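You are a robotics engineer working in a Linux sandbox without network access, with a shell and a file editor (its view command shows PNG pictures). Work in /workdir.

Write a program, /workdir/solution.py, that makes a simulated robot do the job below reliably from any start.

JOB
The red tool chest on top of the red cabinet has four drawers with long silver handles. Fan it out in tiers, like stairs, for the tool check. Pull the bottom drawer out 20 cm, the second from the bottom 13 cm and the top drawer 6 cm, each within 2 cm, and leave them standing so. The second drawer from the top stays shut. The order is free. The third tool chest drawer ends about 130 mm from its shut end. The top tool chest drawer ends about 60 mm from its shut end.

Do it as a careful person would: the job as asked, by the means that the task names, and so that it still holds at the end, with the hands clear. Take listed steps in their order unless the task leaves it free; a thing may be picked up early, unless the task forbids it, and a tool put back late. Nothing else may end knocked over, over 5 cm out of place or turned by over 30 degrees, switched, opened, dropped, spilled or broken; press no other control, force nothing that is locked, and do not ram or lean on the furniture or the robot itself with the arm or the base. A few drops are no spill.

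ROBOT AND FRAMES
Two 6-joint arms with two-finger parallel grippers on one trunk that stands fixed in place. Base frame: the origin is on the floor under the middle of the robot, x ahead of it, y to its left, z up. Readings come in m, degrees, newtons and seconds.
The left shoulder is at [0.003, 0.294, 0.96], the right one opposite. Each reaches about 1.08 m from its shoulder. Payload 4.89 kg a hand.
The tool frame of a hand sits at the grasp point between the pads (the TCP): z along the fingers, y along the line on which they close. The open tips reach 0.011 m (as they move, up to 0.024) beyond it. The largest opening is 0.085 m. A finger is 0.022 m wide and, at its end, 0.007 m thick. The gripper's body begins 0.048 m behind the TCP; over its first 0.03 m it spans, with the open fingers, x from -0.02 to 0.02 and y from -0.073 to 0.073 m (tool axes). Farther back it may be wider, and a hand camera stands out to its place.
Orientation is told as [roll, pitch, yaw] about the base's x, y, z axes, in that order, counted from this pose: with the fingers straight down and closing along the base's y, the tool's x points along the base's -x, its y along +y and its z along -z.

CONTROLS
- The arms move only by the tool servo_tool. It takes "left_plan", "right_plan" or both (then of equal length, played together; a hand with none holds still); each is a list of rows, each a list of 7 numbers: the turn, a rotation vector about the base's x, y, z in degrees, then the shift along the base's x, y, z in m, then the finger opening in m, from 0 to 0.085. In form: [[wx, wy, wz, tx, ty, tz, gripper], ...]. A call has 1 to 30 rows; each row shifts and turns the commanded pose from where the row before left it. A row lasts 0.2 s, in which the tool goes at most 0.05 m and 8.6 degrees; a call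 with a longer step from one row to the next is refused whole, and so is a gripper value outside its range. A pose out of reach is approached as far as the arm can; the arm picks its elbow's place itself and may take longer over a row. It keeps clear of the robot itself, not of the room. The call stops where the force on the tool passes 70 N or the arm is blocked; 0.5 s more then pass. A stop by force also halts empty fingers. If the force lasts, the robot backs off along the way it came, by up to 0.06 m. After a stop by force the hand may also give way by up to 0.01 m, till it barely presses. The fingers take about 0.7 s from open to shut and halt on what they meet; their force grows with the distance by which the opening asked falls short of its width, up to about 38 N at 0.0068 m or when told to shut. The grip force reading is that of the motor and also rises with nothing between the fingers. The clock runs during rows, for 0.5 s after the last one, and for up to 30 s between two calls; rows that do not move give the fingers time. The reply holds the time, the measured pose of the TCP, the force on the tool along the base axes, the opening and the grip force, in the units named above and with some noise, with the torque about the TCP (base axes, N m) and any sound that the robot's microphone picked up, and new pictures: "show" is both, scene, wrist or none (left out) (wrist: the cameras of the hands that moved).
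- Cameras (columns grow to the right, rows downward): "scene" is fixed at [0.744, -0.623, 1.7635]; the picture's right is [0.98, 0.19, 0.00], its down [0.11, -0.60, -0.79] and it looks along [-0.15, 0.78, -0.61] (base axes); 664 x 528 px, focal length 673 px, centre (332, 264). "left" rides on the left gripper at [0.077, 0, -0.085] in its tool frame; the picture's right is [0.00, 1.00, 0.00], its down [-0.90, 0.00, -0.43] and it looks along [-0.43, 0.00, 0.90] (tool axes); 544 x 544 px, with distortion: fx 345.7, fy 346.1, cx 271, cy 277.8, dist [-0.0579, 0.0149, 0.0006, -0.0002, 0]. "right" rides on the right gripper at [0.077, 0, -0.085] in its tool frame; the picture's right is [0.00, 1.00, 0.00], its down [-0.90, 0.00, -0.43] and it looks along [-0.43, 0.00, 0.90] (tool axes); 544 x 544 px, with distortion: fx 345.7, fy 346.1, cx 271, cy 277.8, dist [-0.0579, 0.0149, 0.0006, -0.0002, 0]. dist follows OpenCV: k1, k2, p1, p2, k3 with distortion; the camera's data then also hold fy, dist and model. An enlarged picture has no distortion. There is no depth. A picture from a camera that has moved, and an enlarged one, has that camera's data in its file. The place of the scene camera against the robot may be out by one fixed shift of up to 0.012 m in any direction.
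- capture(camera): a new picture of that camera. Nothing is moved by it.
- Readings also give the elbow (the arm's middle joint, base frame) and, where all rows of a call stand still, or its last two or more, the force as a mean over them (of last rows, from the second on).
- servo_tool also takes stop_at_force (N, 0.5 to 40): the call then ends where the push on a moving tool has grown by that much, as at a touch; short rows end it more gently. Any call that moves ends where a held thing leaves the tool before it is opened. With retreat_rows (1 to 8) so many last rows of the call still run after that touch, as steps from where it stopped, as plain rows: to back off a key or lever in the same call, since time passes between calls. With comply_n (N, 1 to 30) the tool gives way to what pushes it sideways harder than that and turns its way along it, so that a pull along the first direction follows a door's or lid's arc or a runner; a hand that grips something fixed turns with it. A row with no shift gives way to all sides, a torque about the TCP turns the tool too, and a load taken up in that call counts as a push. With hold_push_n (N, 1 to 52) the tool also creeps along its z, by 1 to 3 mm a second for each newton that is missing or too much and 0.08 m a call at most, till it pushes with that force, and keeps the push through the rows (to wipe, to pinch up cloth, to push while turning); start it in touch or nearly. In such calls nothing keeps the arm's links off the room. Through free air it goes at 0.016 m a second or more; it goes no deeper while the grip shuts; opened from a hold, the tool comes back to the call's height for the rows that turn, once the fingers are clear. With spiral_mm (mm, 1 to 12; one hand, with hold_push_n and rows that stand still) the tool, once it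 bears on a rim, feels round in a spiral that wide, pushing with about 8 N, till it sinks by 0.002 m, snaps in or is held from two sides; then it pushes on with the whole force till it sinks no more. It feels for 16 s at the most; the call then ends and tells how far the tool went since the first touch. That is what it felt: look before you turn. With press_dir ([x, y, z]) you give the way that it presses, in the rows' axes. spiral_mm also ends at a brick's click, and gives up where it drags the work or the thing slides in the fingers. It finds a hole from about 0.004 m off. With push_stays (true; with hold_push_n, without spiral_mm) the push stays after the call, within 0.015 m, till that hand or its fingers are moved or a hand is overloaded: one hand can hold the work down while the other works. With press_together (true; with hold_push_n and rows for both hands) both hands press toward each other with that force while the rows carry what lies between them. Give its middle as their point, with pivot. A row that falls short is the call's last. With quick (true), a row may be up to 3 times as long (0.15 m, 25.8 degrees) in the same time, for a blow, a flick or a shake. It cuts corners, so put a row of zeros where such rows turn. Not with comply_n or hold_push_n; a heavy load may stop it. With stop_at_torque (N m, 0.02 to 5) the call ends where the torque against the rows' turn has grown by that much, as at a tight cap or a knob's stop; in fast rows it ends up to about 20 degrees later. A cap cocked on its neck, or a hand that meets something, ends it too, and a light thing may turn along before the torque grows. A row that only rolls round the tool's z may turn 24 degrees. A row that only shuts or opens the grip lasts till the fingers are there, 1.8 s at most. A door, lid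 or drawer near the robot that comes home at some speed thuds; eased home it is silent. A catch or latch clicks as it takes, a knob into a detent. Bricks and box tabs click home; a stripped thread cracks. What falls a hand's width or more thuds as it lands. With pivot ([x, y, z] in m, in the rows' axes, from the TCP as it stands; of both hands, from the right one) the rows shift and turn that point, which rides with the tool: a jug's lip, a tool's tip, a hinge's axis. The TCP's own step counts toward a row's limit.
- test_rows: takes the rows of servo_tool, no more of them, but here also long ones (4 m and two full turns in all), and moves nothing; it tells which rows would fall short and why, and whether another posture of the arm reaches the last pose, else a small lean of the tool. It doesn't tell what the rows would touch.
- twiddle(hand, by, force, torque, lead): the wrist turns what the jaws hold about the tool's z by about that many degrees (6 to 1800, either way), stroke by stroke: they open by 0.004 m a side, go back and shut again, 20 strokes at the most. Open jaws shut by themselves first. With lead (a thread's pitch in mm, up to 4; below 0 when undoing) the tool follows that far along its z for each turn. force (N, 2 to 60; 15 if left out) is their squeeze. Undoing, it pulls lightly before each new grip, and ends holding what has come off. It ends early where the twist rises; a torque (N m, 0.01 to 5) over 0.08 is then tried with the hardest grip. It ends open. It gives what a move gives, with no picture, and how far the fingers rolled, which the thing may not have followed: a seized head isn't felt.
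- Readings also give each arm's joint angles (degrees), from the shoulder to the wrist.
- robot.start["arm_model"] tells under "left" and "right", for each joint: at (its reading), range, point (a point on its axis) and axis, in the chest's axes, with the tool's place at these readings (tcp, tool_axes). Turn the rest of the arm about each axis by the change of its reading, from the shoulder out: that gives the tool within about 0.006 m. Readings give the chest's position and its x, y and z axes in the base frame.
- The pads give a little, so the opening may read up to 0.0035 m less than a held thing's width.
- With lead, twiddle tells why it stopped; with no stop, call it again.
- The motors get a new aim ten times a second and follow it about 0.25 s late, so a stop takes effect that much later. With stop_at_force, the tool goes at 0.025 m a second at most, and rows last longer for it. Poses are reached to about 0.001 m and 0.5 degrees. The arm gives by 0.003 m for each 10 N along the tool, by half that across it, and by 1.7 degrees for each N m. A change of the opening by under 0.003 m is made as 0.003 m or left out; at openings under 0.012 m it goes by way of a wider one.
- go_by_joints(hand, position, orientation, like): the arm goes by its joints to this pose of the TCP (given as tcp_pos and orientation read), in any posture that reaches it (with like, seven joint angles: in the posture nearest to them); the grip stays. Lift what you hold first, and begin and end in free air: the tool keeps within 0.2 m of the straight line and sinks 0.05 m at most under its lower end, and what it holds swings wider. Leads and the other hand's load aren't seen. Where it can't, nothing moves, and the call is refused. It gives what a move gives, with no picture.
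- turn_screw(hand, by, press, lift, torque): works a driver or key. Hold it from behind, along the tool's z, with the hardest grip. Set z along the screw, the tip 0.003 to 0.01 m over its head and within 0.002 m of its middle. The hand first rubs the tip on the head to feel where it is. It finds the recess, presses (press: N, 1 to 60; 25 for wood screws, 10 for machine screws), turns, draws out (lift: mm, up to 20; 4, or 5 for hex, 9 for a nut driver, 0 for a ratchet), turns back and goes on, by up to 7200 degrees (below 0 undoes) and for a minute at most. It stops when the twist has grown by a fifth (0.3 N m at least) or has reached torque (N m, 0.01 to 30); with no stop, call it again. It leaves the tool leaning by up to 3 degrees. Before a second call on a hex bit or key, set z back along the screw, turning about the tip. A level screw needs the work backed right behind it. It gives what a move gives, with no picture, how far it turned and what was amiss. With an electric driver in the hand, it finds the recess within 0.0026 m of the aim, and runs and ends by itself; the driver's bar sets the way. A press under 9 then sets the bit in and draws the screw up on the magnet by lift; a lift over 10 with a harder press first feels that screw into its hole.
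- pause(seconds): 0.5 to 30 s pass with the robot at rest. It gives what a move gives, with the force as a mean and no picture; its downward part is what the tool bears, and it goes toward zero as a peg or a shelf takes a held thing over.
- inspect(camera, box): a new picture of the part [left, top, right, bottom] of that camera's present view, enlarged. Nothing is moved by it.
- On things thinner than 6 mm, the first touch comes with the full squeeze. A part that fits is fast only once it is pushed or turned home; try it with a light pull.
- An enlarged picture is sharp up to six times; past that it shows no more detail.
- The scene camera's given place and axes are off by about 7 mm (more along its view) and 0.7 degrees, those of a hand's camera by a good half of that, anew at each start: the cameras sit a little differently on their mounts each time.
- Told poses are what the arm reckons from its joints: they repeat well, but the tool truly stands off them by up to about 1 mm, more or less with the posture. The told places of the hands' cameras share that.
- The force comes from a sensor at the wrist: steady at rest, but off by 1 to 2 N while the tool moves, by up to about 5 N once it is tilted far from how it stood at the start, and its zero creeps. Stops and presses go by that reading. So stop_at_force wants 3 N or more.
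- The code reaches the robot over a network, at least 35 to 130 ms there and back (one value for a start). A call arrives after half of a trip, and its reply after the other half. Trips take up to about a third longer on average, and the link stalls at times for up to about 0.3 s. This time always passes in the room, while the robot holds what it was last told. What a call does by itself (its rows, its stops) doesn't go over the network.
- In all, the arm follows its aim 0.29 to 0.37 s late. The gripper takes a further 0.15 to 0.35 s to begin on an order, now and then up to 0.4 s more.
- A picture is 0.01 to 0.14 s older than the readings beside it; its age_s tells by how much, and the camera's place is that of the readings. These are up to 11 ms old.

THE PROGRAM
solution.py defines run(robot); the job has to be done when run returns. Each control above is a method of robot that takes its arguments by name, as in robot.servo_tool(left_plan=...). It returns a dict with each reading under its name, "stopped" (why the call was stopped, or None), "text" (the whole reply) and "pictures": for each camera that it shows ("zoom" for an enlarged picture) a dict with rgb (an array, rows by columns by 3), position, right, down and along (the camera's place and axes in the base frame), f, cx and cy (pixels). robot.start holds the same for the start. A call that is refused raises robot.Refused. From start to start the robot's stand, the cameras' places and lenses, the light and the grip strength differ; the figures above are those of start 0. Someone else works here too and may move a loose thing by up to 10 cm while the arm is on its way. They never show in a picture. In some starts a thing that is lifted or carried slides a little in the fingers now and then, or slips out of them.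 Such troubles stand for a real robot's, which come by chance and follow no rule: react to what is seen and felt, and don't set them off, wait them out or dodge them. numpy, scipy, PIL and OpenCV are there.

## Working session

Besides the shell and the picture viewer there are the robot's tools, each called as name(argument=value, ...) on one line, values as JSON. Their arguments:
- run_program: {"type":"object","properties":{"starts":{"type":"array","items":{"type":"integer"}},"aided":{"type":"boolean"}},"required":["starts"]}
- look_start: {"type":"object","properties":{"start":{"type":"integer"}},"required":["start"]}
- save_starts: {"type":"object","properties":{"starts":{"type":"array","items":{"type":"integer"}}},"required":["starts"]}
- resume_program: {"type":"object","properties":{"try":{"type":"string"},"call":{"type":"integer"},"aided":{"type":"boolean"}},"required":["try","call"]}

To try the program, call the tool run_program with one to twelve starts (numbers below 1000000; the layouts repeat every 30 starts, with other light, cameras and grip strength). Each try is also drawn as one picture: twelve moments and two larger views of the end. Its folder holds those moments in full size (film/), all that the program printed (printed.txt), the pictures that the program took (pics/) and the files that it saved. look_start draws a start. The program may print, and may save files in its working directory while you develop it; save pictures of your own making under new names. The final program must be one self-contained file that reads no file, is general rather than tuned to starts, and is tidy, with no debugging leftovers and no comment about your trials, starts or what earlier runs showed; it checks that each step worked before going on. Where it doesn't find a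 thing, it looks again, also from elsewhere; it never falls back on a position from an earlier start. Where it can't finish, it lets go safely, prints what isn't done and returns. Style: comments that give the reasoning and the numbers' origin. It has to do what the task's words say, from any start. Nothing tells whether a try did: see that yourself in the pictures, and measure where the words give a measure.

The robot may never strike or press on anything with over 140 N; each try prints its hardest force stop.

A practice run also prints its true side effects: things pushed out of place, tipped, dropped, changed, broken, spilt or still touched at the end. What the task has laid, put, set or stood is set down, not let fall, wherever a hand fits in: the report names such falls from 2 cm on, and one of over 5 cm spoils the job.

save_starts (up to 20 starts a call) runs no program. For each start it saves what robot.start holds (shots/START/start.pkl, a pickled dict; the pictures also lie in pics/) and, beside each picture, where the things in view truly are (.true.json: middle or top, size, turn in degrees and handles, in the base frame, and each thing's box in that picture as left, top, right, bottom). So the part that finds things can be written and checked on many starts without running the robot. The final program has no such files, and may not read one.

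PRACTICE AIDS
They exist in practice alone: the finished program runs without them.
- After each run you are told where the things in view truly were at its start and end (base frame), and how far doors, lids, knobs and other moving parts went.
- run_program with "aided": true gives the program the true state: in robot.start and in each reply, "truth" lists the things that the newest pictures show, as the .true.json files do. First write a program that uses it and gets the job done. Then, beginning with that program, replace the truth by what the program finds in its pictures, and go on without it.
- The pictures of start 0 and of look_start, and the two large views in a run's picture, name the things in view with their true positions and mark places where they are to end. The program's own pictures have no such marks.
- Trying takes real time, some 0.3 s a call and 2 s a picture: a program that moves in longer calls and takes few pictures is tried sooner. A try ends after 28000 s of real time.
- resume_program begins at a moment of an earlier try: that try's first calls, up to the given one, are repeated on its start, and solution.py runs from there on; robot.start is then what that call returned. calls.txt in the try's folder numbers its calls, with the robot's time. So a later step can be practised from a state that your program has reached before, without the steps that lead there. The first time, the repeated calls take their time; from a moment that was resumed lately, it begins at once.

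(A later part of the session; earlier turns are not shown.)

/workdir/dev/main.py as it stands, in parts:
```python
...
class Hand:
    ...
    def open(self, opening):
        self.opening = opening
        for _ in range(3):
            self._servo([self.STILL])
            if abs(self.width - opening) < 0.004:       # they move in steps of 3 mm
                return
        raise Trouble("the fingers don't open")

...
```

```bash
cd /workdir && cp dev/main.py solution.py && cmp solution.py runs/017_start30006/solution.py && echo identical && sed -n '1,62p;200,560p' solution.py
```

```text
identical
"""Fan out the drawers of the red tool chest like stairs.

The right hand does the work. It finds the four silver handles with its own
camera, checks the camera against one of them by touch, and then pinches each
handle from above and below and draws it out. The bottom drawer goes first,
since an open drawer covers the handle under it. Every drawer is measured with
the camera once the hand has let go, and is set again if it is off.

A handle is an L-shaped strip: a level plate that stands out of the drawer's
face, with a lip turned down along its front. Lengths are in m, angles in degrees.
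"""
from collections import namedtuple
from itertools import combinations, product

import cv2
import numpy as np
from scipy import ndimage
from scipy.spatial.transform import Rotation

# The job, from the bottom drawer up.
NAMES = ("bottom", "third", "second", "top")
GOALS = (0.20, 0.13, 0.0, 0.06)
STAYS_SHUT, TOP = 2, 3
TOLERANCE = 0.02
GOOD_ENOUGH = 0.01      # half the tolerance; the rest covers the camera's error
TRIES = 4               # grips on one handle before giving up

# The chest's dimensions, the same for all four drawers.
LIP_HEIGHT = 0.025
PLATE_DEPTH = 0.034     # from the lip's front to the drawer's face
TRAVEL = 0.215          # of a drawer, from shut to its stop

# The gripper, from the robot's description.
WIDE_OPEN = 0.085
TIP_REACH = 0.024       # of the nearly shut fingertips beyond the TCP
CAMERA_LEAN = np.degrees(np.arctan2(0.43, 0.90))    # off the fingers' direction
FINGERS_DOWN = np.diag([-1.0, 1.0, -1.0])           # tool axes at orientation 0

# With the TCP this far out from the shut lips, the hand can go up and down past
# any drawer: full travel, the fingertips and 4 cm to spare.
LANE = TRAVEL + TIP_REACH + 0.04
# The fingertips go two thirds of the way in over the plate: a deep hold that
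# still leaves 1 cm to the drawer's face.
BITE = PLATE_DEPTH * 2 / 3
# The gaps between handles are 45 mm. This opening passes a lip with about 1 cm on
# each side, and the fingers' backs stay off the neighbouring handles.
ENTRY_OPENING = 0.05
# The knuckles stand 66 mm off the tool's axis, but the front of the drawer below
# is only 54 mm under a lip's middle. Tilted down this far, they pass over it with
# about 15 mm to spare; much more, and the upper finger meets the handle above.
TILT = 18.0

# Forces in N. The sensor is off by up to 2 N in motion, and a drawer's catch takes
# about 10 N; what needs three times that is stuck or locked, and isn't forced.
TOUCH_FORCE = 4.0
BUMP_FORCE = 8.0
PULL_FORCE = 30.0

UP = np.array([0.0, 0.0, 1.0])


class Trouble(Exception):
        return self._arrived() and not stopped and self.reply[f"{self.side}_joint angles"][5] < 0


# ---------------------------------------------------------------- seeing the lips

# Pictures are redrawn as a level camera would see them. A column is a step to the
# left and a row a step up, per unit of distance ahead, a bit finer than a pixel.
GRID = 1 / 400
LEFTWARD = np.arange(0.75, -0.75, -GRID)
UPWARD = np.arange(0.7, -0.7, -GRID)

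# A lip's lower edge in such a view: the line up = slope + skew * left over a span
# of left, seen from the eye (ahead, left, up, in the heading's axes).
Edge = namedtuple("Edge", "eye slope skew span")


def level_view(picture, heading):
    """The picture redrawn upright and undistorted, looking along the heading."""
    left, up = np.meshgrid(LEFTWARD, UPWARD)
    rays = np.stack([np.ones_like(left), left, up], -1) @ heading_axes(heading).T
    depth = rays @ picture["along"]
    x, y = rays @ picture["right"] / depth, rays @ picture["down"] / depth
    k1, k2, p1, p2, k3 = picture.get("dist", np.zeros(5))
    r2 = x * x + y * y
    radial = 1 + r2 * (k1 + r2 * (k2 + r2 * k3))
    x, y = (x * radial + 2 * p1 * x * y + p2 * (r2 + 2 * x * x),
            y * radial + 2 * p2 * x * y + p1 * (r2 + 2 * y * y))
    columns = picture["cx"] + picture["f"] * x
    rows = picture["cy"] + picture.get("fy", picture["f"]) * y
    return cv2.remap(np.asarray(picture["rgb"], np.float32), columns.astype(np.float32),
                     rows.astype(np.float32), cv2.INTER_LINEAR)


def edge_points(view):
    """Points (left, up) on the lower edges of silver stripes that lie on red.

    The lower edge is the one to measure: the upper one runs into the plate,
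    which is silver too. The colour tests are ratios, so they hold in any light.
    """
    view = cv2.blur(view, (7, 3))       # against grain
    red, green = view[..., 0], view[..., 1]
    # What is brightest in green is metal or wall; making it grey undoes a colour cast.
    bright = green >= np.percentile(green, 95)
    red = red * np.clip(np.median(green[bright] / (red[bright] + 1)), 0.7, 1.5)

    fall = np.maximum(-np.gradient(green, axis=0), 0)
    steepest = (fall > 1) & (fall == ndimage.maximum_filter1d(fall, 9, axis=0))
    steepest[:10] = steepest[-10:] = False
    rows, columns = np.nonzero(steepest)

    # Five rows up is past the blur and still on a lip that is 1.3 m away. Green
    # over red is near 1 on the metal and 0.2 to 0.6 on the paint, and the metal
    # is two to five times as bright in green. The small added terms cover grain.
    above, below = (rows - 5, columns), (rows + 7, columns)
    metal = (green[above] > 0.6 * red[above]) & (green[above] > 1.7 * green[below])
    paint = red[below] > 1.35 * green[below] + 3
    # The wall over the chest is grey on red as well, but has no paint above it.
    paint_higher_up = np.cumsum(red > 1.6 * green + 10, axis=0)[above] > 1
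    keep = metal & paint & paint_higher_up
    rows, columns = rows[keep], columns[keep]

    # The centroid of the fall places the edge to a fraction of a row.
    window = np.arange(-4, 5)
    weight = fall[rows[:, None] + window, columns[:, None]] ** 2
    rows = rows + weight @ window / weight.sum(1)
    return LEFTWARD[columns], UPWARD[0] - rows * GRID


def lip_edges(picture, heading):
    """The long, nearly level lines among a picture's edge points, from the bottom up."""
    left, up = edge_points(level_view(picture, heading))
    eye = picture["position"] @ heading_axes(heading)
    skews = np.arange(-0.2, 0.2, GRID)      # enough for a chest turned by 25 degrees
    bins = np.arange(-1.0, 1.0, GRID)
    edges = []
    while True:
        # Each point votes for the lines through it; the best is fitted and taken out.
        votes = np.array([np.histogram(up - skew * left, bins)[0] for skew in skews])
        votes = votes[:, :-1] + votes[:, 1:]
        best, place = np.unravel_index(votes.argmax(), votes.shape)
        if votes[best, place] < 110:        # 15 degrees: longer than a finger's edge
            return sorted(edges, key=lambda edge: edge.slope)
        skew, slope = skews[best], bins[place + 1]
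        for _ in range(2):
            on_line = np.abs(up - slope - skew * left) < 1.5 * GRID
            skew, slope = np.polyfit(left[on_line], up[on_line], 1)
        edges.append(Edge(eye, slope, skew, (left[on_line].min(), left[on_line].max())))
        others = np.abs(up - slope - skew * left) > 6 * GRID
        left, up = left[others], up[others]


def triangulate(low, high, left):
    """Where a lip seen from two heights is, at a sideways place: (ahead, height).

    An edge and its eye span a plane; the two planes meet in the lip.
    """
    factors = [[edge.slope, -1.0] for edge in (low, high)]
    sums = [edge.slope * edge.eye[0] - edge.eye[2] - edge.skew * (left - edge.eye[1])
            for edge in (low, high)]
    return np.linalg.solve(factors, sums)


# ---------------------------------------------------------------- finding the chest

class Chest:
    """Where the chest is. Its origin is on the floor, under where shut lips are gripped.

    The seen_ values are the camera's own, to compare other pictures with. The
    origin and the heights start from them and are then corrected by touch.
    """

    def __init__(self, origin, heading, heights, out):
        self.origin, self.heading = origin, heading
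        self.inward, self.leftward, _ = heading_axes(heading).T
        self.heights = self.seen_heights = heights      # of the lips' lower edges
        self.seen_shut = origin @ self.inward
        self.out = out                                  # of each drawer, as last seen

    def point(self, out, height):
        return self.origin - out * self.inward + height * UP

    def how_far_out(self, position):
        return (self.origin - position) @ self.inward


def fit_chest(pairs, heading):
    """The chest, if four edges, each as seen from low and from high, make one."""
    if any(low.slope <= high.slope for low, high in pairs):
        return None
    ends, turns = [], []
    for low, high in pairs:
        ahead, beside = (triangulate(low, high, low.eye[1] + left)[0] for left in (0.0, 1.0))
        turn = beside - ahead           # gain in distance per metre to the left
        turns.append(turn)
        ends += [[edge.eye[1] + left * (ahead - edge.eye[0]) / (1 - turn * left)
                  for left in edge.span] for edge in (low, high)]
    # Fingers and glints only ever shorten a stripe, so the long ones count.
    right_ends, left_ends = np.transpose(ends)
    right_end, left_end = np.percentile(right_ends, 25), np.percentile(left_ends, 75)
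    # The hand grips a quarter of the way along, on its shoulder's side. By the arm's
    # model, that leaves it 5 cm more reach than a grip in the middle.
    grip = right_end + (left_end - right_end) / 4
    ahead, heights = np.transpose([triangulate(low, high, grip) for low, high in pairs])
    out = ahead[STAYS_SHUT] - ahead

    # The handles are evenly spaced, with room for a finger between them, and none
    # lies deeper than the shut one.
    gaps = np.diff(heights)
    if (np.ptp(gaps) > 0.005 or not 2 * LIP_HEIGHT < gaps.mean() < 4 * LIP_HEIGHT
            or out.min() < -GOOD_ENOUGH or out.max() > TRAVEL + GOOD_ENOUGH):
        return None
    origin = heading_axes(heading) @ [ahead[STAYS_SHUT], grip, 0.0]
    return Chest(origin, heading - np.degrees(np.arctan(np.median(turns))), heights, out)


def find_chest(hand):
    """Look at the chest from two heights; from other places if that shows nothing."""
    # Each view: the TCP's x and y, its two heights, and the camera's heading. They
    # look ahead from a bit over the shoulders, then from higher up and to the
    # sides. The hand stays within 16 cm ahead of where it rests, in the free space.
    views = [(0.50, -0.03, 1.18, 1.02, 0), (0.46, -0.08, 1.08, 1.22, 0),
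             (0.47, 0.00, 1.25, 1.12, 0), (0.50, -0.15, 1.18, 1.02, -20),
             (0.50, 0.02, 1.02, 1.18, 20)]
    wrist_up = False
    for x, y, *heights, heading in views:
        axes = tool_axes(heading + CAMERA_LEAN)
        wrist_up = wrist_up or hand.go_wrist_up(np.array([x, y, heights[0]]), axes)
        if not wrist_up:
            continue
        edges = {}
        for height in heights:
            hand.travel(np.array([x, y, height]), axes)
            edges[height] = lip_edges(hand.picture(), heading)
        choices = (combinations(edges[height], len(NAMES)) for height in sorted(heights))
        for lows, highs in product(*choices):
            chest = fit_chest(list(zip(lows, highs)), heading)
            if chest:
                return chest
    raise Trouble("the chest's four handles were not found" if wrist_up
                  else "the arm can't turn its wrist up")


def see_lip(hand, chest, drawer):
    """How far along the chest's heading the camera sees a drawer's lip."""
    height = chest.seen_heights[drawer]
    # From 3 cm under the edge it is the first one above the horizon, and from 3 cm
    # over it the first one below, however the drawers stand. A glint moves with
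    # the eye, so further looks are taken from a step to the side.
    for aside, rise in ((0.0, 0.03), (-0.06, 0.025), (0.05, 0.035)):
        nearest = []
        for side in (-1, 1):
            place = chest.point(LANE, height + side * rise) + aside * chest.leftward
            hand.travel(place, tool_axes(chest.heading))
            edges = [edge for edge in lip_edges(hand.picture(), chest.heading)
                     if edge.slope * side < 0]
            nearest.append(min(edges, key=lambda edge: abs(edge.slope), default=None))
        if None in nearest:
            continue
        ahead, seen_height = triangulate(*nearest, chest.origin @ chest.leftward)
        # Edges of two different lips would meet at a wrong height or out of travel.
        if (abs(seen_height - height) < 0.004
                and -TOLERANCE < chest.seen_shut - ahead < TRAVEL + TOLERANCE):
            return ahead
    raise Trouble(f"the {NAMES[drawer]} drawer's handle was not found")


def measure(hand, chest, drawer):
    """How far a drawer stands out. As a difference, it is free of the camera's offset."""
    chest.out[drawer] = chest.seen_shut - see_lip(hand, chest, drawer)
    return chest.out[drawer]


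def correct_by_touch(hand, chest):
    """Feel the front and the top of the top handle, while its drawer is still shut.

    The camera may sit up to 1 cm off its told place, which is all the room that
    the tilted fingers have. The feeling covers twice that, either way, and leaves
    the hand in the lane.
    """
    play = 0.02
    middle = chest.heights[TOP] + LIP_HEIGHT / 2
    hand.travel(chest.point(LANE, middle), tool_axes(chest.heading))
    hand.shut()
    hand.travel(chest.point(TIP_REACH + play, middle))
    front = hand.feel(2 * play * chest.inward)
    if front is None:
        raise Trouble("no handle was felt where the camera saw one")
    chest.origin = chest.origin + (TIP_REACH - chest.how_far_out(front)) * chest.inward

    # Opened wider, the lower finger's back would touch the next handle first. Should
    # a fingertip meet the lip, the hand tries half a lip higher and lower.
    hand.open(ENTRY_OPENING)
    for height in middle + np.array([0.0, 0.5, -0.5]) * LIP_HEIGHT:
        hand.travel(chest.point(TIP_REACH + play, height))
        entered = hand.enter(chest.point(TIP_REACH - BITE, height))
        top = hand.feel(-ENTRY_OPENING / 2 * UP) if entered else None
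        withdraw(hand, chest)
        if top is not None:
            lower_edge = top[2] + ENTRY_OPENING / 2 - LIP_HEIGHT
            chest.heights = chest.heights + lower_edge - chest.heights[TOP]
            return
    raise Trouble("the handle's top was not felt where the camera saw it")


# ---------------------------------------------------------------- setting the drawers

def grip_pose(chest, drawer, out, tilt):
    """The TCP's place, its axes and the width that hold a handle by plate and lip."""
    axes = tool_axes(chest.heading, tilt)
    upper_tip = chest.point(out - BITE, chest.heights[drawer] + LIP_HEIGHT)
    lower_edge = chest.point(out, chest.heights[drawer])
    width = (upper_tip - lower_edge) @ axes[:, 1]
    return upper_tip - TIP_REACH * axes[:, 2] - width / 2 * axes[:, 1], axes, width


def on_lane(chest, position, axes):
    """Where the line through a place, along the fingers, crosses the lane."""
    along = axes[:, 2]
    return position - along * (LANE - chest.how_far_out(position)) / (along @ chest.inward)


def withdraw(hand, chest):
    """Let go and back out along the fingers to the lane, by feel till past the lip."""
    if chest.how_far_out(hand.aim) > LANE - 0.005:
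        return
    if hand.opening < ENTRY_OPENING:
        hand.open(ENTRY_OPENING)
    # At a stop the hand gives way, which frees a finger that only rubs.
    for _ in range(3):
        if hand.move(hand.aim - 0.04 * hand.aim_axes[:, 2], step=0.005, stop_at=BUMP_FORCE):
            hand.travel(on_lane(chest, hand.aim, hand.aim_axes))
            return
    raise Trouble("the fingers caught on something as they backed out")


def slide(hand, chest, drawer, goal):
    """Take a handle where it was last seen, move it to the goal and let go.

    A bump, a missed grip, a slip or a jam each just end the try: the drawer is
    measured afterwards in any case.
    """
    # A drawer within the camera's error of shut is held there by its catch.
    out = chest.out[drawer] if chest.out[drawer] > 0.005 else 0.0
    over_open_drawer = drawer > 0 and chest.out[drawer - 1] > min(out, goal) + GOOD_ENOUGH
    hold, axes, width = grip_pose(chest, drawer, out, TILT if over_open_drawer else 0.0)

    hand.travel(on_lane(chest, hold, axes), axes)
    hand.open(ENTRY_OPENING)
    hand.travel(hold - 0.045 * axes[:, 2])      # the tips are still 2 cm short of the lip
    if hand.enter(hold):
        hand.shut()
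        # The pads' give takes up to 3.5 mm off the reading.
        if abs(hand.width - width) < 0.008:
            # The pull counts from where the grip has drawn the hand. At 25 mm/s, the
            # tools in the drawer stay where they lie and the drawer doesn't coast.
            end = hand.position - (goal - out) * chest.inward
            hand.move(end, step=0.005, stop_at=PULL_FORCE)
    withdraw(hand, chest)


def set_drawer(hand, chest, drawer, goal):
    """Bring a drawer to its goal, going by what the camera sees with the hand off it."""
    out = measure(hand, chest, drawer)
    for _ in range(TRIES):
        if abs(out - goal) <= GOOD_ENOUGH:
            return
        # A drawer that stands out over this handle is in the hand's way.
        deepest = max(min(out, goal), 0.0)
        for upper in range(drawer + 1, len(NAMES)):
            if chest.out[upper] > deepest + TOLERANCE:
                set_drawer(hand, chest, upper, deepest)
        slide(hand, chest, drawer, goal)
        out = measure(hand, chest, drawer)
    if abs(out - goal) > TOLERANCE:
        raise Trouble(f"the {NAMES[drawer]} drawer doesn't go to {goal * 100:.0f} cm")


def fan_out(hand, chest):
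    """Set the drawers from the bottom up, then check that all of them still stand so."""
    chest.seen_shut = see_lip(hand, chest, STAYS_SHUT)
    if chest.out[TOP] < GOOD_ENOUGH:        # an open drawer would give way to the touch
        correct_by_touch(hand, chest)
    for _ in range(2):
        for drawer, goal in enumerate(GOALS):
            set_drawer(hand, chest, drawer, goal)
        errors = [measure(hand, chest, drawer) - goal for drawer, goal in enumerate(GOALS)]
        if np.abs(errors).max() <= (GOOD_ENOUGH + TOLERANCE) / 2:
            return


def report(chest):
    if chest is None:
        print("NOT DONE: no drawer was pulled.")
        return
    for name, goal, out in zip(NAMES, GOALS, chest.out):
        verdict = "done" if abs(out - goal) <= TOLERANCE else "NOT DONE"
        print(f"{verdict}: {name} drawer last seen {out * 100:.1f} cm out, "
              f"wanted {goal * 100:.0f} cm.")


def run(robot):
    hand, idle = Hand(robot, "right"), Hand(robot, "left")
    chest = None
    try:
        # The working wrist swings through where the other hand rests.
        idle.travel(idle.aim + [-0.05, 0.25, 0.0])
        chest = find_chest(hand)
        fan_out(hand, chest)
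    except (Trouble, robot.Refused) as trouble:
        print(f"Stopped early: {trouble}.")
    if chest:
        try:
            withdraw(hand, chest)
            hand.travel(chest.point(LANE + 0.03, chest.heights[TOP]), tool_axes(chest.heading))
        except (Trouble, robot.Refused) as trouble:
            print(f"NOT DONE: the hand is not clear of the chest: {trouble}.")
    report(chest)
```

run_program(starts=[417731,528402,639173,740954,851625,962396,73067,184838,295509,306280,917051,828722])

```text
start 417731: the program ran to its end; ended at 170 s after 95 calls; force stops 0; side effects: none; picture: runs/019_start417731/film.png
truly, at the start (base frame, m): bottom tool chest drawer middle [0.972, 0.0, 0.959], slid to 0.0 (shut 0.0, open 0.215); third tool chest drawer middle [0.976, 0.0, 1.041], slid to 0.0 (shut 0.0, open 0.215); top tool chest drawer middle [0.976, 0.0, 1.18], slid to 0.0 (shut 0.0, open 0.215)
truly, at the end (base frame, m): bottom tool chest drawer middle [0.773, 0.0, 0.959], slid to 0.1998 (shut 0.0, open 0.215); third tool chest drawer middle [0.848, 0.0, 1.041], slid to 0.1281 (shut 0.0, open 0.215); top tool chest drawer middle [0.917, 0.0, 1.18], slid to 0.0588 (shut 0.0, open 0.215); spanner middle [0.84, -0.1, 0.939], turned -84.0 degrees; second tool chest drawer middle [0.976, 0.0, 1.111], slid to 0.0 (shut 0.0, open 0.215); hex key set middle [0.912, 0.1, 1.04], turned -78.0 degrees
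truly, parts that move: bottom tool chest drawer slides from 0 (shut) to 215 (open) mm: 0 at the start, 0 to 199.8 on the way, 199.8 at the end; third tool chest drawer slides from 0 (shut) to 215 (open) mm: 0 at the start, 0 to 128.1 on the way, 128.1 at the end; top tool chest drawer slides from 0 (shut) to 215 (open) mm: 0 at the start, 0 to 58.8 on the way, 58.8 at the end; second tool chest drawer slides from 0 (shut) to 215 (open) mm: 0 at the start, 0 to 0 on the way, 0 at the end
done: bottom drawer last seen 19.8 cm out, wanted 20 cm.
done: third drawer last seen 12.7 cm out, wanted 13 cm.
done: second drawer last seen 0.1 cm out, wanted 0 cm.
done: top drawer last seen 5.7 cm out, wanted 6 cm.

start 528402: the program ran to its end; ended at 162 s after 95 calls; force stops 0; side effects: none; picture: runs/019_start528402/film.png
truly, at the start (base frame, m): bottom tool chest drawer middle [1.022, 0.0, 0.959], slid to 0.0 (shut 0.0, open 0.215); third tool chest drawer middle [1.026, 0.0, 1.041], slid to 0.0 (shut 0.0, open 0.215); top tool chest drawer middle [1.026, 0.0, 1.18], slid to 0.0 (shut 0.0, open 0.215)
truly, at the end (base frame, m): bottom tool chest drawer middle [0.823, 0.0, 0.959], slid to 0.1995 (shut 0.0, open 0.215); third tool chest drawer middle [0.898, 0.0, 1.041], slid to 0.1279 (shut 0.0, open 0.215); top tool chest drawer middle [0.967, 0.0, 1.18], slid to 0.0586 (shut 0.0, open 0.215); spanner middle [0.891, -0.1, 0.939], turned -84.0 degrees; second tool chest drawer middle [1.026, 0.0, 1.111], slid to 0.0 (shut 0.0, open 0.215); hex key set middle [0.962, 0.1, 1.04], turned -78.0 degrees
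truly, parts that move: bottom tool chest drawer slides from 0 (shut) to 215 (open) mm: 0 at the start, 0 to 199.5 on the way, 199.5 at the end; third tool chest drawer slides from 0 (shut) to 215 (open) mm: 0 at the start, 0 to 127.9 on the way, 127.9 at the end; top tool chest drawer slides from 0 (shut) to 215 (open) mm: 0 at the start, 0 to 58.6 on the way, 58.6 at the end; second tool chest drawer slides from 0 (shut) to 215 (open) mm: 0 at the start, 0 to 0 on the way, 0 at the end
done: bottom drawer last seen 19.7 cm out, wanted 20 cm.
done: third drawer last seen 12.8 cm out, wanted 13 cm.
done: second drawer last seen 0.0 cm out, wanted 0 cm.
done: top drawer last seen 5.8 cm out, wanted 6 cm.

start 639173: the program ran to its end; ended at 159 s after 95 calls; force stops 0; side effects: none; picture: runs/019_start639173/film.png
truly, at the start (base frame, m): bottom tool chest drawer middle [0.972, 0.0, 0.959], slid to 0.0 (shut 0.0, open 0.215); third tool chest drawer middle [0.976, 0.0, 1.041], slid to 0.0 (shut 0.0, open 0.215); top tool chest drawer middle [0.976, 0.0, 1.18], slid to 0.0 (shut 0.0, open 0.215)
truly, at the end (base frame, m): bottom tool chest drawer middle [0.773, 0.0, 0.959], slid to 0.1991 (shut 0.0, open 0.215); third tool chest drawer middle [0.847, 0.0, 1.041], slid to 0.1286 (shut 0.0, open 0.215); top tool chest drawer middle [0.916, 0.0, 1.18], slid to 0.0601 (shut 0.0, open 0.215); spanner middle [0.841, -0.1, 0.939], turned -84.0 degrees; second tool chest drawer middle [0.976, 0.0, 1.111], slid to 0.0 (shut 0.0, open 0.215); hex key set middle [0.911, 0.1, 1.04], turned -78.0 degrees
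truly, parts that move: bottom tool chest drawer slides from 0 (shut) to 215 (open) mm: 0 at the start, 0 to 199.1 on the way, 199.1 at the end; third tool chest drawer slides from 0 (shut) to 215 (open) mm: 0 at the start, 0 to 128.6 on the way, 128.6 at the end; top tool chest drawer slides from 0 (shut) to 215 (open) mm: 0 at the start, 0 to 60.1 on the way, 60.1 at the end; second tool chest drawer slides from 0 (shut) to 215 (open) mm: 0 at the start, 0 to 0 on the way, 0 at the end
done: bottom drawer last seen 19.5 cm out, wanted 20 cm.
done: third drawer last seen 12.3 cm out, wanted 13 cm.
done: second drawer last seen -0.4 cm out, wanted 0 cm.
done: top drawer last seen 5.6 cm out, wanted 6 cm.

start 740954: the program ran to its end; ended at 165 s after 95 calls; force stops 0; side effects: none; picture: runs/019_start740954/film.png
truly, at the start (base frame, m): bottom tool chest drawer middle [0.972, 0.0, 0.959], slid to 0.0 (shut 0.0, open 0.215); third tool chest drawer middle [0.976, 0.0, 1.041], slid to 0.0 (shut 0.0, open 0.215); top tool chest drawer middle [0.976, 0.0, 1.18], slid to 0.0 (shut 0.0, open 0.215)
truly, at the end (base frame, m): bottom tool chest drawer middle [0.774, 0.0, 0.959], slid to 0.1987 (shut 0.0, open 0.215); third tool chest drawer middle [0.848, 0.0, 1.041], slid to 0.1278 (shut 0.0, open 0.215); top tool chest drawer middle [0.917, 0.0, 1.18], slid to 0.0591 (shut 0.0, open 0.215); spanner middle [0.841, -0.1, 0.939], turned -84.0 degrees; second tool chest drawer middle [0.976, 0.0, 1.111], slid to 0.0 (shut 0.0, open 0.215); hex key set middle [0.912, 0.1, 1.04], turned -78.0 degrees
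truly, parts that move: bottom tool chest drawer slides from 0 (shut) to 215 (open) mm: 0 at the start, 0 to 198.7 on the way, 198.7 at the end; third tool chest drawer slides from 0 (shut) to 215 (open) mm: 0 at the start, 0 to 127.8 on the way, 127.8 at the end; top tool chest drawer slides from 0 (shut) to 215 (open) mm: 0 at the start, 0 to 59.1 on the way, 59.1 at the end; second tool chest drawer slides from 0 (shut) to 215 (open) mm: 0 at the start, 0 to 0 on the way, 0 at the end
done: bottom drawer last seen 19.8 cm out, wanted 20 cm.
done: third drawer last seen 12.8 cm out, wanted 13 cm.
done: second drawer last seen 0.1 cm out, wanted 0 cm.
done: top drawer last seen 5.9 cm out, wanted 6 cm.

start 851625: the program ran to its end; ended at 165 s after 97 calls; force stops 0; side effects: none; picture: runs/019_start851625/film.png
truly, at the start (base frame, m): bottom tool chest drawer middle [1.022, 0.0, 0.959], slid to 0.0 (shut 0.0, open 0.215); third tool chest drawer middle [1.026, 0.0, 1.041], slid to 0.0 (shut 0.0, open 0.215); top tool chest drawer middle [1.026, 0.0, 1.18], slid to 0.0 (shut 0.0, open 0.215)
truly, at the end (base frame, m): bottom tool chest drawer middle [0.823, 0.0, 0.959], slid to 0.1991 (shut 0.0, open 0.215); third tool chest drawer middle [0.898, 0.0, 1.041], slid to 0.1276 (shut 0.0, open 0.215); top tool chest drawer middle [0.966, 0.0, 1.18], slid to 0.0598 (shut 0.0, open 0.215); spanner middle [0.891, -0.1, 0.939], turned -84.0 degrees; second tool chest drawer middle [1.026, 0.0, 1.111], slid to 0.0 (shut 0.0, open 0.215); hex key set middle [0.962, 0.1, 1.04], turned -78.0 degrees
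truly, parts that move: bottom tool chest drawer slides from 0 (shut) to 215 (open) mm: 0 at the start, 0 to 199.1 on the way, 199.1 at the end; third tool chest drawer slides from 0 (shut) to 215 (open) mm: 0 at the start, 0 to 127.6 on the way, 127.6 at the end; top tool chest drawer slides from 0 (shut) to 215 (open) mm: 0 at the start, 0 to 59.8 on the way, 59.8 at the end; second tool chest drawer slides from 0 (shut) to 215 (open) mm: 0 at the start, 0 to 0 on the way, 0 at the end
done: bottom drawer last seen 19.6 cm out, wanted 20 cm.
done: third drawer last seen 12.6 cm out, wanted 13 cm.
done: second drawer last seen -0.1 cm out, wanted 0 cm.
done: top drawer last seen 5.9 cm out, wanted 6 cm.

start 962396: the program ran to its end; ended at 165 s after 95 calls; force stops 0; side effects: none; picture: runs/019_start962396/film.png
truly, at the start (base frame, m): bottom tool chest drawer middle [0.972, 0.0, 0.959], slid to 0.0 (shut 0.0, open 0.215); third tool chest drawer middle [0.976, 0.0, 1.041], slid to 0.0 (shut 0.0, open 0.215); top tool chest drawer middle [0.976, 0.0, 1.18], slid to 0.0 (shut 0.0, open 0.215)
truly, at the end (base frame, m): bottom tool chest drawer middle [0.773, 0.0, 0.959], slid to 0.1991 (shut 0.0, open 0.215); third tool chest drawer middle [0.848, 0.0, 1.041], slid to 0.1282 (shut 0.0, open 0.215); top tool chest drawer middle [0.917, 0.0, 1.18], slid to 0.0589 (shut 0.0, open 0.215); spanner middle [0.841, -0.1, 0.939], turned -84.0 degrees; second tool chest drawer middle [0.976, 0.0, 1.111], slid to 0.0 (shut 0.0, open 0.215); hex key set middle [0.912, 0.1, 1.04], turned -78.0 degrees
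truly, parts that move: bottom tool chest drawer slides from 0 (shut) to 215 (open) mm: 0 at the start, 0 to 199.1 on the way, 199.1 at the end; third tool chest drawer slides from 0 (shut) to 215 (open) mm: 0 at the start, 0 to 128.2 on the way, 128.2 at the end; top tool chest drawer slides from 0 (shut) to 215 (open) mm: 0 at the start, 0 to 58.9 on the way, 58.9 at the end; second tool chest drawer slides from 0 (shut) to 215 (open) mm: 0 at the start, 0 to 0 on the way, 0 at the end
done: bottom drawer last seen 19.7 cm out, wanted 20 cm.
done: third drawer last seen 12.8 cm out, wanted 13 cm.
done: second drawer last seen -0.0 cm out, wanted 0 cm.
done: top drawer last seen 5.8 cm out, wanted 6 cm.

start 73067: the program ran to its end; ended at 173 s after 95 calls; force stops 0; side effects: none; picture: runs/019_start73067/film.png
truly, at the start (base frame, m): bottom tool chest drawer middle [0.972, 0.0, 0.959], slid to 0.0 (shut 0.0, open 0.215); third tool chest drawer middle [0.976, 0.0, 1.041], slid to 0.0 (shut 0.0, open 0.215); top tool chest drawer middle [0.976, 0.0, 1.18], slid to 0.0 (shut 0.0, open 0.215)
truly, at the end (base frame, m): bottom tool chest drawer middle [0.772, 0.0, 0.959], slid to 0.1999 (shut 0.0, open 0.215); third tool chest drawer middle [0.848, 0.0, 1.041], slid to 0.1278 (shut 0.0, open 0.215); top tool chest drawer middle [0.917, 0.0, 1.18], slid to 0.0588 (shut 0.0, open 0.215); spanner middle [0.84, -0.1, 0.939], turned -84.0 degrees; second tool chest drawer middle [0.976, 0.0, 1.111], slid to 0.0 (shut 0.0, open 0.215); hex key set middle [0.912, 0.1, 1.04], turned -78.0 degrees
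truly, parts that move: bottom tool chest drawer slides from 0 (shut) to 215 (open) mm: 0 at the start, 0 to 199.9 on the way, 199.9 at the end; third tool chest drawer slides from 0 (shut) to 215 (open) mm: 0 at the start, 0 to 127.8 on the way, 127.8 at the end; top tool chest drawer slides from 0 (shut) to 215 (open) mm: 0 at the start, 0 to 58.8 on the way, 58.8 at the end; second tool chest drawer slides from 0 (shut) to 215 (open) mm: 0 at the start, 0 to 0 on the way, 0 at the end
done: bottom drawer last seen 19.7 cm out, wanted 20 cm.
done: third drawer last seen 12.7 cm out, wanted 13 cm.
done: second drawer last seen -0.1 cm out, wanted 0 cm.
done: top drawer last seen 5.7 cm out, wanted 6 cm.

start 184838: the program ran to its end; ended at 157 s after 95 calls; force stops 0; side effects: none; picture: runs/019_start184838/film.png
truly, at the start (base frame, m): bottom tool chest drawer middle [0.972, 0.0, 0.959], slid to 0.0 (shut 0.0, open 0.215); third tool chest drawer middle [0.976, 0.0, 1.041], slid to 0.0 (shut 0.0, open 0.215); top tool chest drawer middle [0.976, 0.0, 1.18], slid to 0.0 (shut 0.0, open 0.215)
truly, at the end (base frame, m): bottom tool chest drawer middle [0.773, 0.0, 0.959], slid to 0.1997 (shut 0.0, open 0.215); third tool chest drawer middle [0.848, 0.0, 1.041], slid to 0.1281 (shut 0.0, open 0.215); top tool chest drawer middle [0.917, 0.0, 1.18], slid to 0.0592 (shut 0.0, open 0.215); spanner middle [0.84, -0.1, 0.939], turned -84.0 degrees; second tool chest drawer middle [0.976, 0.0, 1.111], slid to 0.0 (shut 0.0, open 0.215); hex key set middle [0.912, 0.1, 1.04], turned -78.0 degrees
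truly, parts that move: bottom tool chest drawer slides from 0 (shut) to 215 (open) mm: 0 at the start, 0 to 199.7 on the way, 199.7 at the end; third tool chest drawer slides from 0 (shut) to 215 (open) mm: 0 at the start, 0 to 128.1 on the way, 128.1 at the end; top tool chest drawer slides from 0 (shut) to 215 (open) mm: 0 at the start, 0 to 59.2 on the way, 59.2 at the end; second tool chest drawer slides from 0 (shut) to 215 (open) mm: 0 at the start, 0 to 0 on the way, 0 at the end
done: bottom drawer last seen 19.8 cm out, wanted 20 cm.
done: third drawer last seen 12.7 cm out, wanted 13 cm.
done: second drawer last seen -0.0 cm out, wanted 0 cm.
done: top drawer last seen 5.8 cm out, wanted 6 cm.

start 295509: the program ran to its end; ended at 161 s after 95 calls; force stops 0; side effects: none; picture: runs/019_start295509/film.png
truly, at the start (base frame, m): bottom tool chest drawer middle [1.022, 0.0, 0.959], slid to 0.0 (shut 0.0, open 0.215); third tool chest drawer middle [1.026, 0.0, 1.041], slid to 0.0 (shut 0.0, open 0.215); top tool chest drawer middle [1.026, 0.0, 1.18], slid to 0.0 (shut 0.0, open 0.215)
truly, at the end (base frame, m): bottom tool chest drawer middle [0.823, 0.0, 0.959], slid to 0.199 (shut 0.0, open 0.215); third tool chest drawer middle [0.897, 0.0, 1.041], slid to 0.1287 (shut 0.0, open 0.215); top tool chest drawer middle [0.966, 0.0, 1.18], slid to 0.0596 (shut 0.0, open 0.215); spanner middle [0.891, -0.1, 0.939], turned -84.0 degrees; second tool chest drawer middle [1.026, 0.0, 1.111], slid to 0.0 (shut 0.0, open 0.215); hex key set middle [0.961, 0.1, 1.04], turned -78.0 degrees
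truly, parts that move: bottom tool chest drawer slides from 0 (shut) to 215 (open) mm: 0 at the start, 0 to 199 on the way, 199 at the end; third tool chest drawer slides from 0 (shut) to 215 (open) mm: 0 at the start, 0 to 128.7 on the way, 128.7 at the end; top tool chest drawer slides from 0 (shut) to 215 (open) mm: 0 at the start, 0 to 59.6 on the way, 59.6 at the end; second tool chest drawer slides from 0 (shut) to 215 (open) mm: 0 at the start, 0 to 0 on the way, 0 at the end
done: bottom drawer last seen 19.9 cm out, wanted 20 cm.
done: third drawer last seen 13.0 cm out, wanted 13 cm.
done: second drawer last seen 0.1 cm out, wanted 0 cm.
done: top drawer last seen 6.0 cm out, wanted 6 cm.

start 306280: the program ran to its end; ended at 163 s after 95 calls; force stops 0; side effects: none; picture: runs/019_start306280/film.png
truly, at the start (base frame, m): bottom tool chest drawer middle [0.922, 0.0, 0.959], slid to 0.0 (shut 0.0, open 0.215); third tool chest drawer middle [0.926, 0.0, 1.041], slid to 0.0 (shut 0.0, open 0.215); top tool chest drawer middle [0.926, 0.0, 1.18], slid to 0.0 (shut 0.0, open 0.215)
truly, at the end (base frame, m): bottom tool chest drawer middle [0.723, 0.0, 0.959], slid to 0.1996 (shut 0.0, open 0.215); third tool chest drawer middle [0.798, 0.0, 1.041], slid to 0.1274 (shut 0.0, open 0.215); top tool chest drawer middle [0.867, 0.0, 1.18], slid to 0.059 (shut 0.0, open 0.215); spanner middle [0.79, -0.1, 0.939], turned -84.0 degrees; second tool chest drawer middle [0.926, 0.0, 1.111], slid to 0.0 (shut 0.0, open 0.215); hex key set middle [0.863, 0.1, 1.04], turned -78.0 degrees
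truly, parts that move: bottom tool chest drawer slides from 0 (shut) to 215 (open) mm: 0 at the start, 0 to 199.6 on the way, 199.6 at the end; third tool chest drawer slides from 0 (shut) to 215 (open) mm: 0 at the start, 0 to 127.4 on the way, 127.4 at the end; top tool chest drawer slides from 0 (shut) to 215 (open) mm: 0 at the start, 0 to 59 on the way, 59 at the end; second tool chest drawer slides from 0 (shut) to 215 (open) mm: 0 at the start, 0 to 0 on the way, 0 at the end
done: bottom drawer last seen 19.7 cm out, wanted 20 cm.
done: third drawer last seen 12.7 cm out, wanted 13 cm.
done: second drawer last seen -0.2 cm out, wanted 0 cm.
done: top drawer last seen 5.8 cm out, wanted 6 cm.

start 917051: the program ran to its end; ended at 170 s after 95 calls; force stops 0; side effects: none; picture: runs/019_start917051/film.png
truly, at the start (base frame, m): bottom tool chest drawer middle [0.972, 0.0, 0.959], slid to 0.0 (shut 0.0, open 0.215); third tool chest drawer middle [0.976, 0.0, 1.041], slid to 0.0 (shut 0.0, open 0.215); top tool chest drawer middle [0.976, 0.0, 1.18], slid to 0.0 (shut 0.0, open 0.215)
truly, at the end (base frame, m): bottom tool chest drawer middle [0.773, 0.0, 0.959], slid to 0.1992 (shut 0.0, open 0.215); third tool chest drawer middle [0.848, 0.0, 1.041], slid to 0.1277 (shut 0.0, open 0.215); top tool chest drawer middle [0.917, 0.0, 1.18], slid to 0.0592 (shut 0.0, open 0.215); spanner middle [0.841, -0.1, 0.939], turned -84.0 degrees; second tool chest drawer middle [0.976, 0.0, 1.111], slid to 0.0 (shut 0.0, open 0.215); hex key set middle [0.912, 0.1, 1.04], turned -78.0 degrees
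truly, parts that move: bottom tool chest drawer slides from 0 (shut) to 215 (open) mm: 0 at the start, 0 to 199.2 on the way, 199.2 at the end; third tool chest drawer slides from 0 (shut) to 215 (open) mm: 0 at the start, 0 to 127.7 on the way, 127.7 at the end; top tool chest drawer slides from 0 (shut) to 215 (open) mm: 0 at the start, 0 to 59.2 on the way, 59.2 at the end; second tool chest drawer slides from 0 (shut) to 215 (open) mm: 0 at the start, 0 to 0 on the way, 0 at the end
done: bottom drawer last seen 19.7 cm out, wanted 20 cm.
done: third drawer last seen 12.6 cm out, wanted 13 cm.
done: second drawer last seen -0.2 cm out, wanted 0 cm.
done: top drawer last seen 5.8 cm out, wanted 6 cm.

start 828722: the program ran to its end; ended at 162 s after 95 calls; force stops 0; side effects: none; picture: runs/019_start828722/film.png
truly, at the start (base frame, m): bottom tool chest drawer middle [0.972, 0.0, 0.959], slid to 0.0 (shut 0.0, open 0.215); third tool chest drawer middle [0.976, 0.0, 1.041], slid to 0.0 (shut 0.0, open 0.215); top tool chest drawer middle [0.976, 0.0, 1.18], slid to 0.0 (shut 0.0, open 0.215)
truly, at the end (base frame, m): bottom tool chest drawer middle [0.773, 0.0, 0.959], slid to 0.1993 (shut 0.0, open 0.215); third tool chest drawer middle [0.848, 0.0, 1.041], slid to 0.1279 (shut 0.0, open 0.215); top tool chest drawer middle [0.916, 0.0, 1.18], slid to 0.0594 (shut 0.0, open 0.215); spanner middle [0.841, -0.1, 0.939], turned -84.0 degrees; second tool chest drawer middle [0.976, 0.0, 1.111], slid to 0.0 (shut 0.0, open 0.215); hex key set middle [0.912, 0.1, 1.04], turned -78.0 degrees
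truly, parts that move: bottom tool chest drawer slides from 0 (shut) to 215 (open) mm: 0 at the start, 0 to 199.3 on the way, 199.3 at the end; third tool chest drawer slides from 0 (shut) to 215 (open) mm: 0 at the start, 0 to 127.9 on the way, 127.9 at the end; top tool chest drawer slides from 0 (shut) to 215 (open) mm: 0 at the start, 0 to 59.4 on the way, 59.4 at the end; second tool chest drawer slides from 0 (shut) to 215 (open) mm: 0 at the start, 0 to 0 on the way, 0 at the end
done: bottom drawer last seen 19.7 cm out, wanted 20 cm.
done: third drawer last seen 12.6 cm out, wanted 13 cm.
done: second drawer last seen -0.3 cm out, wanted 0 cm.
done: top drawer last seen 5.6 cm out, wanted 6 cm.
```

```bash
cd /workdir && cmp solution.py dev/main.py && echo same && python3 -c "import ast;ast.parse(open('solution.py').read());print('parses')" && wc -l solution.py && grep -nE "open\(|truth|pickle|imwrite|\.save\(" solution.py; ls -la solution.py
```

```text
same
parses
556 solution.py
171:    def open(self, opening):
431:    hand.open(ENTRY_OPENING)
466:        hand.open(ENTRY_OPENING)
487:    hand.open(ENTRY_OPENING)
-rw-r--r-- 1 agent agent 25121 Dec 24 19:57 solution.py
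```

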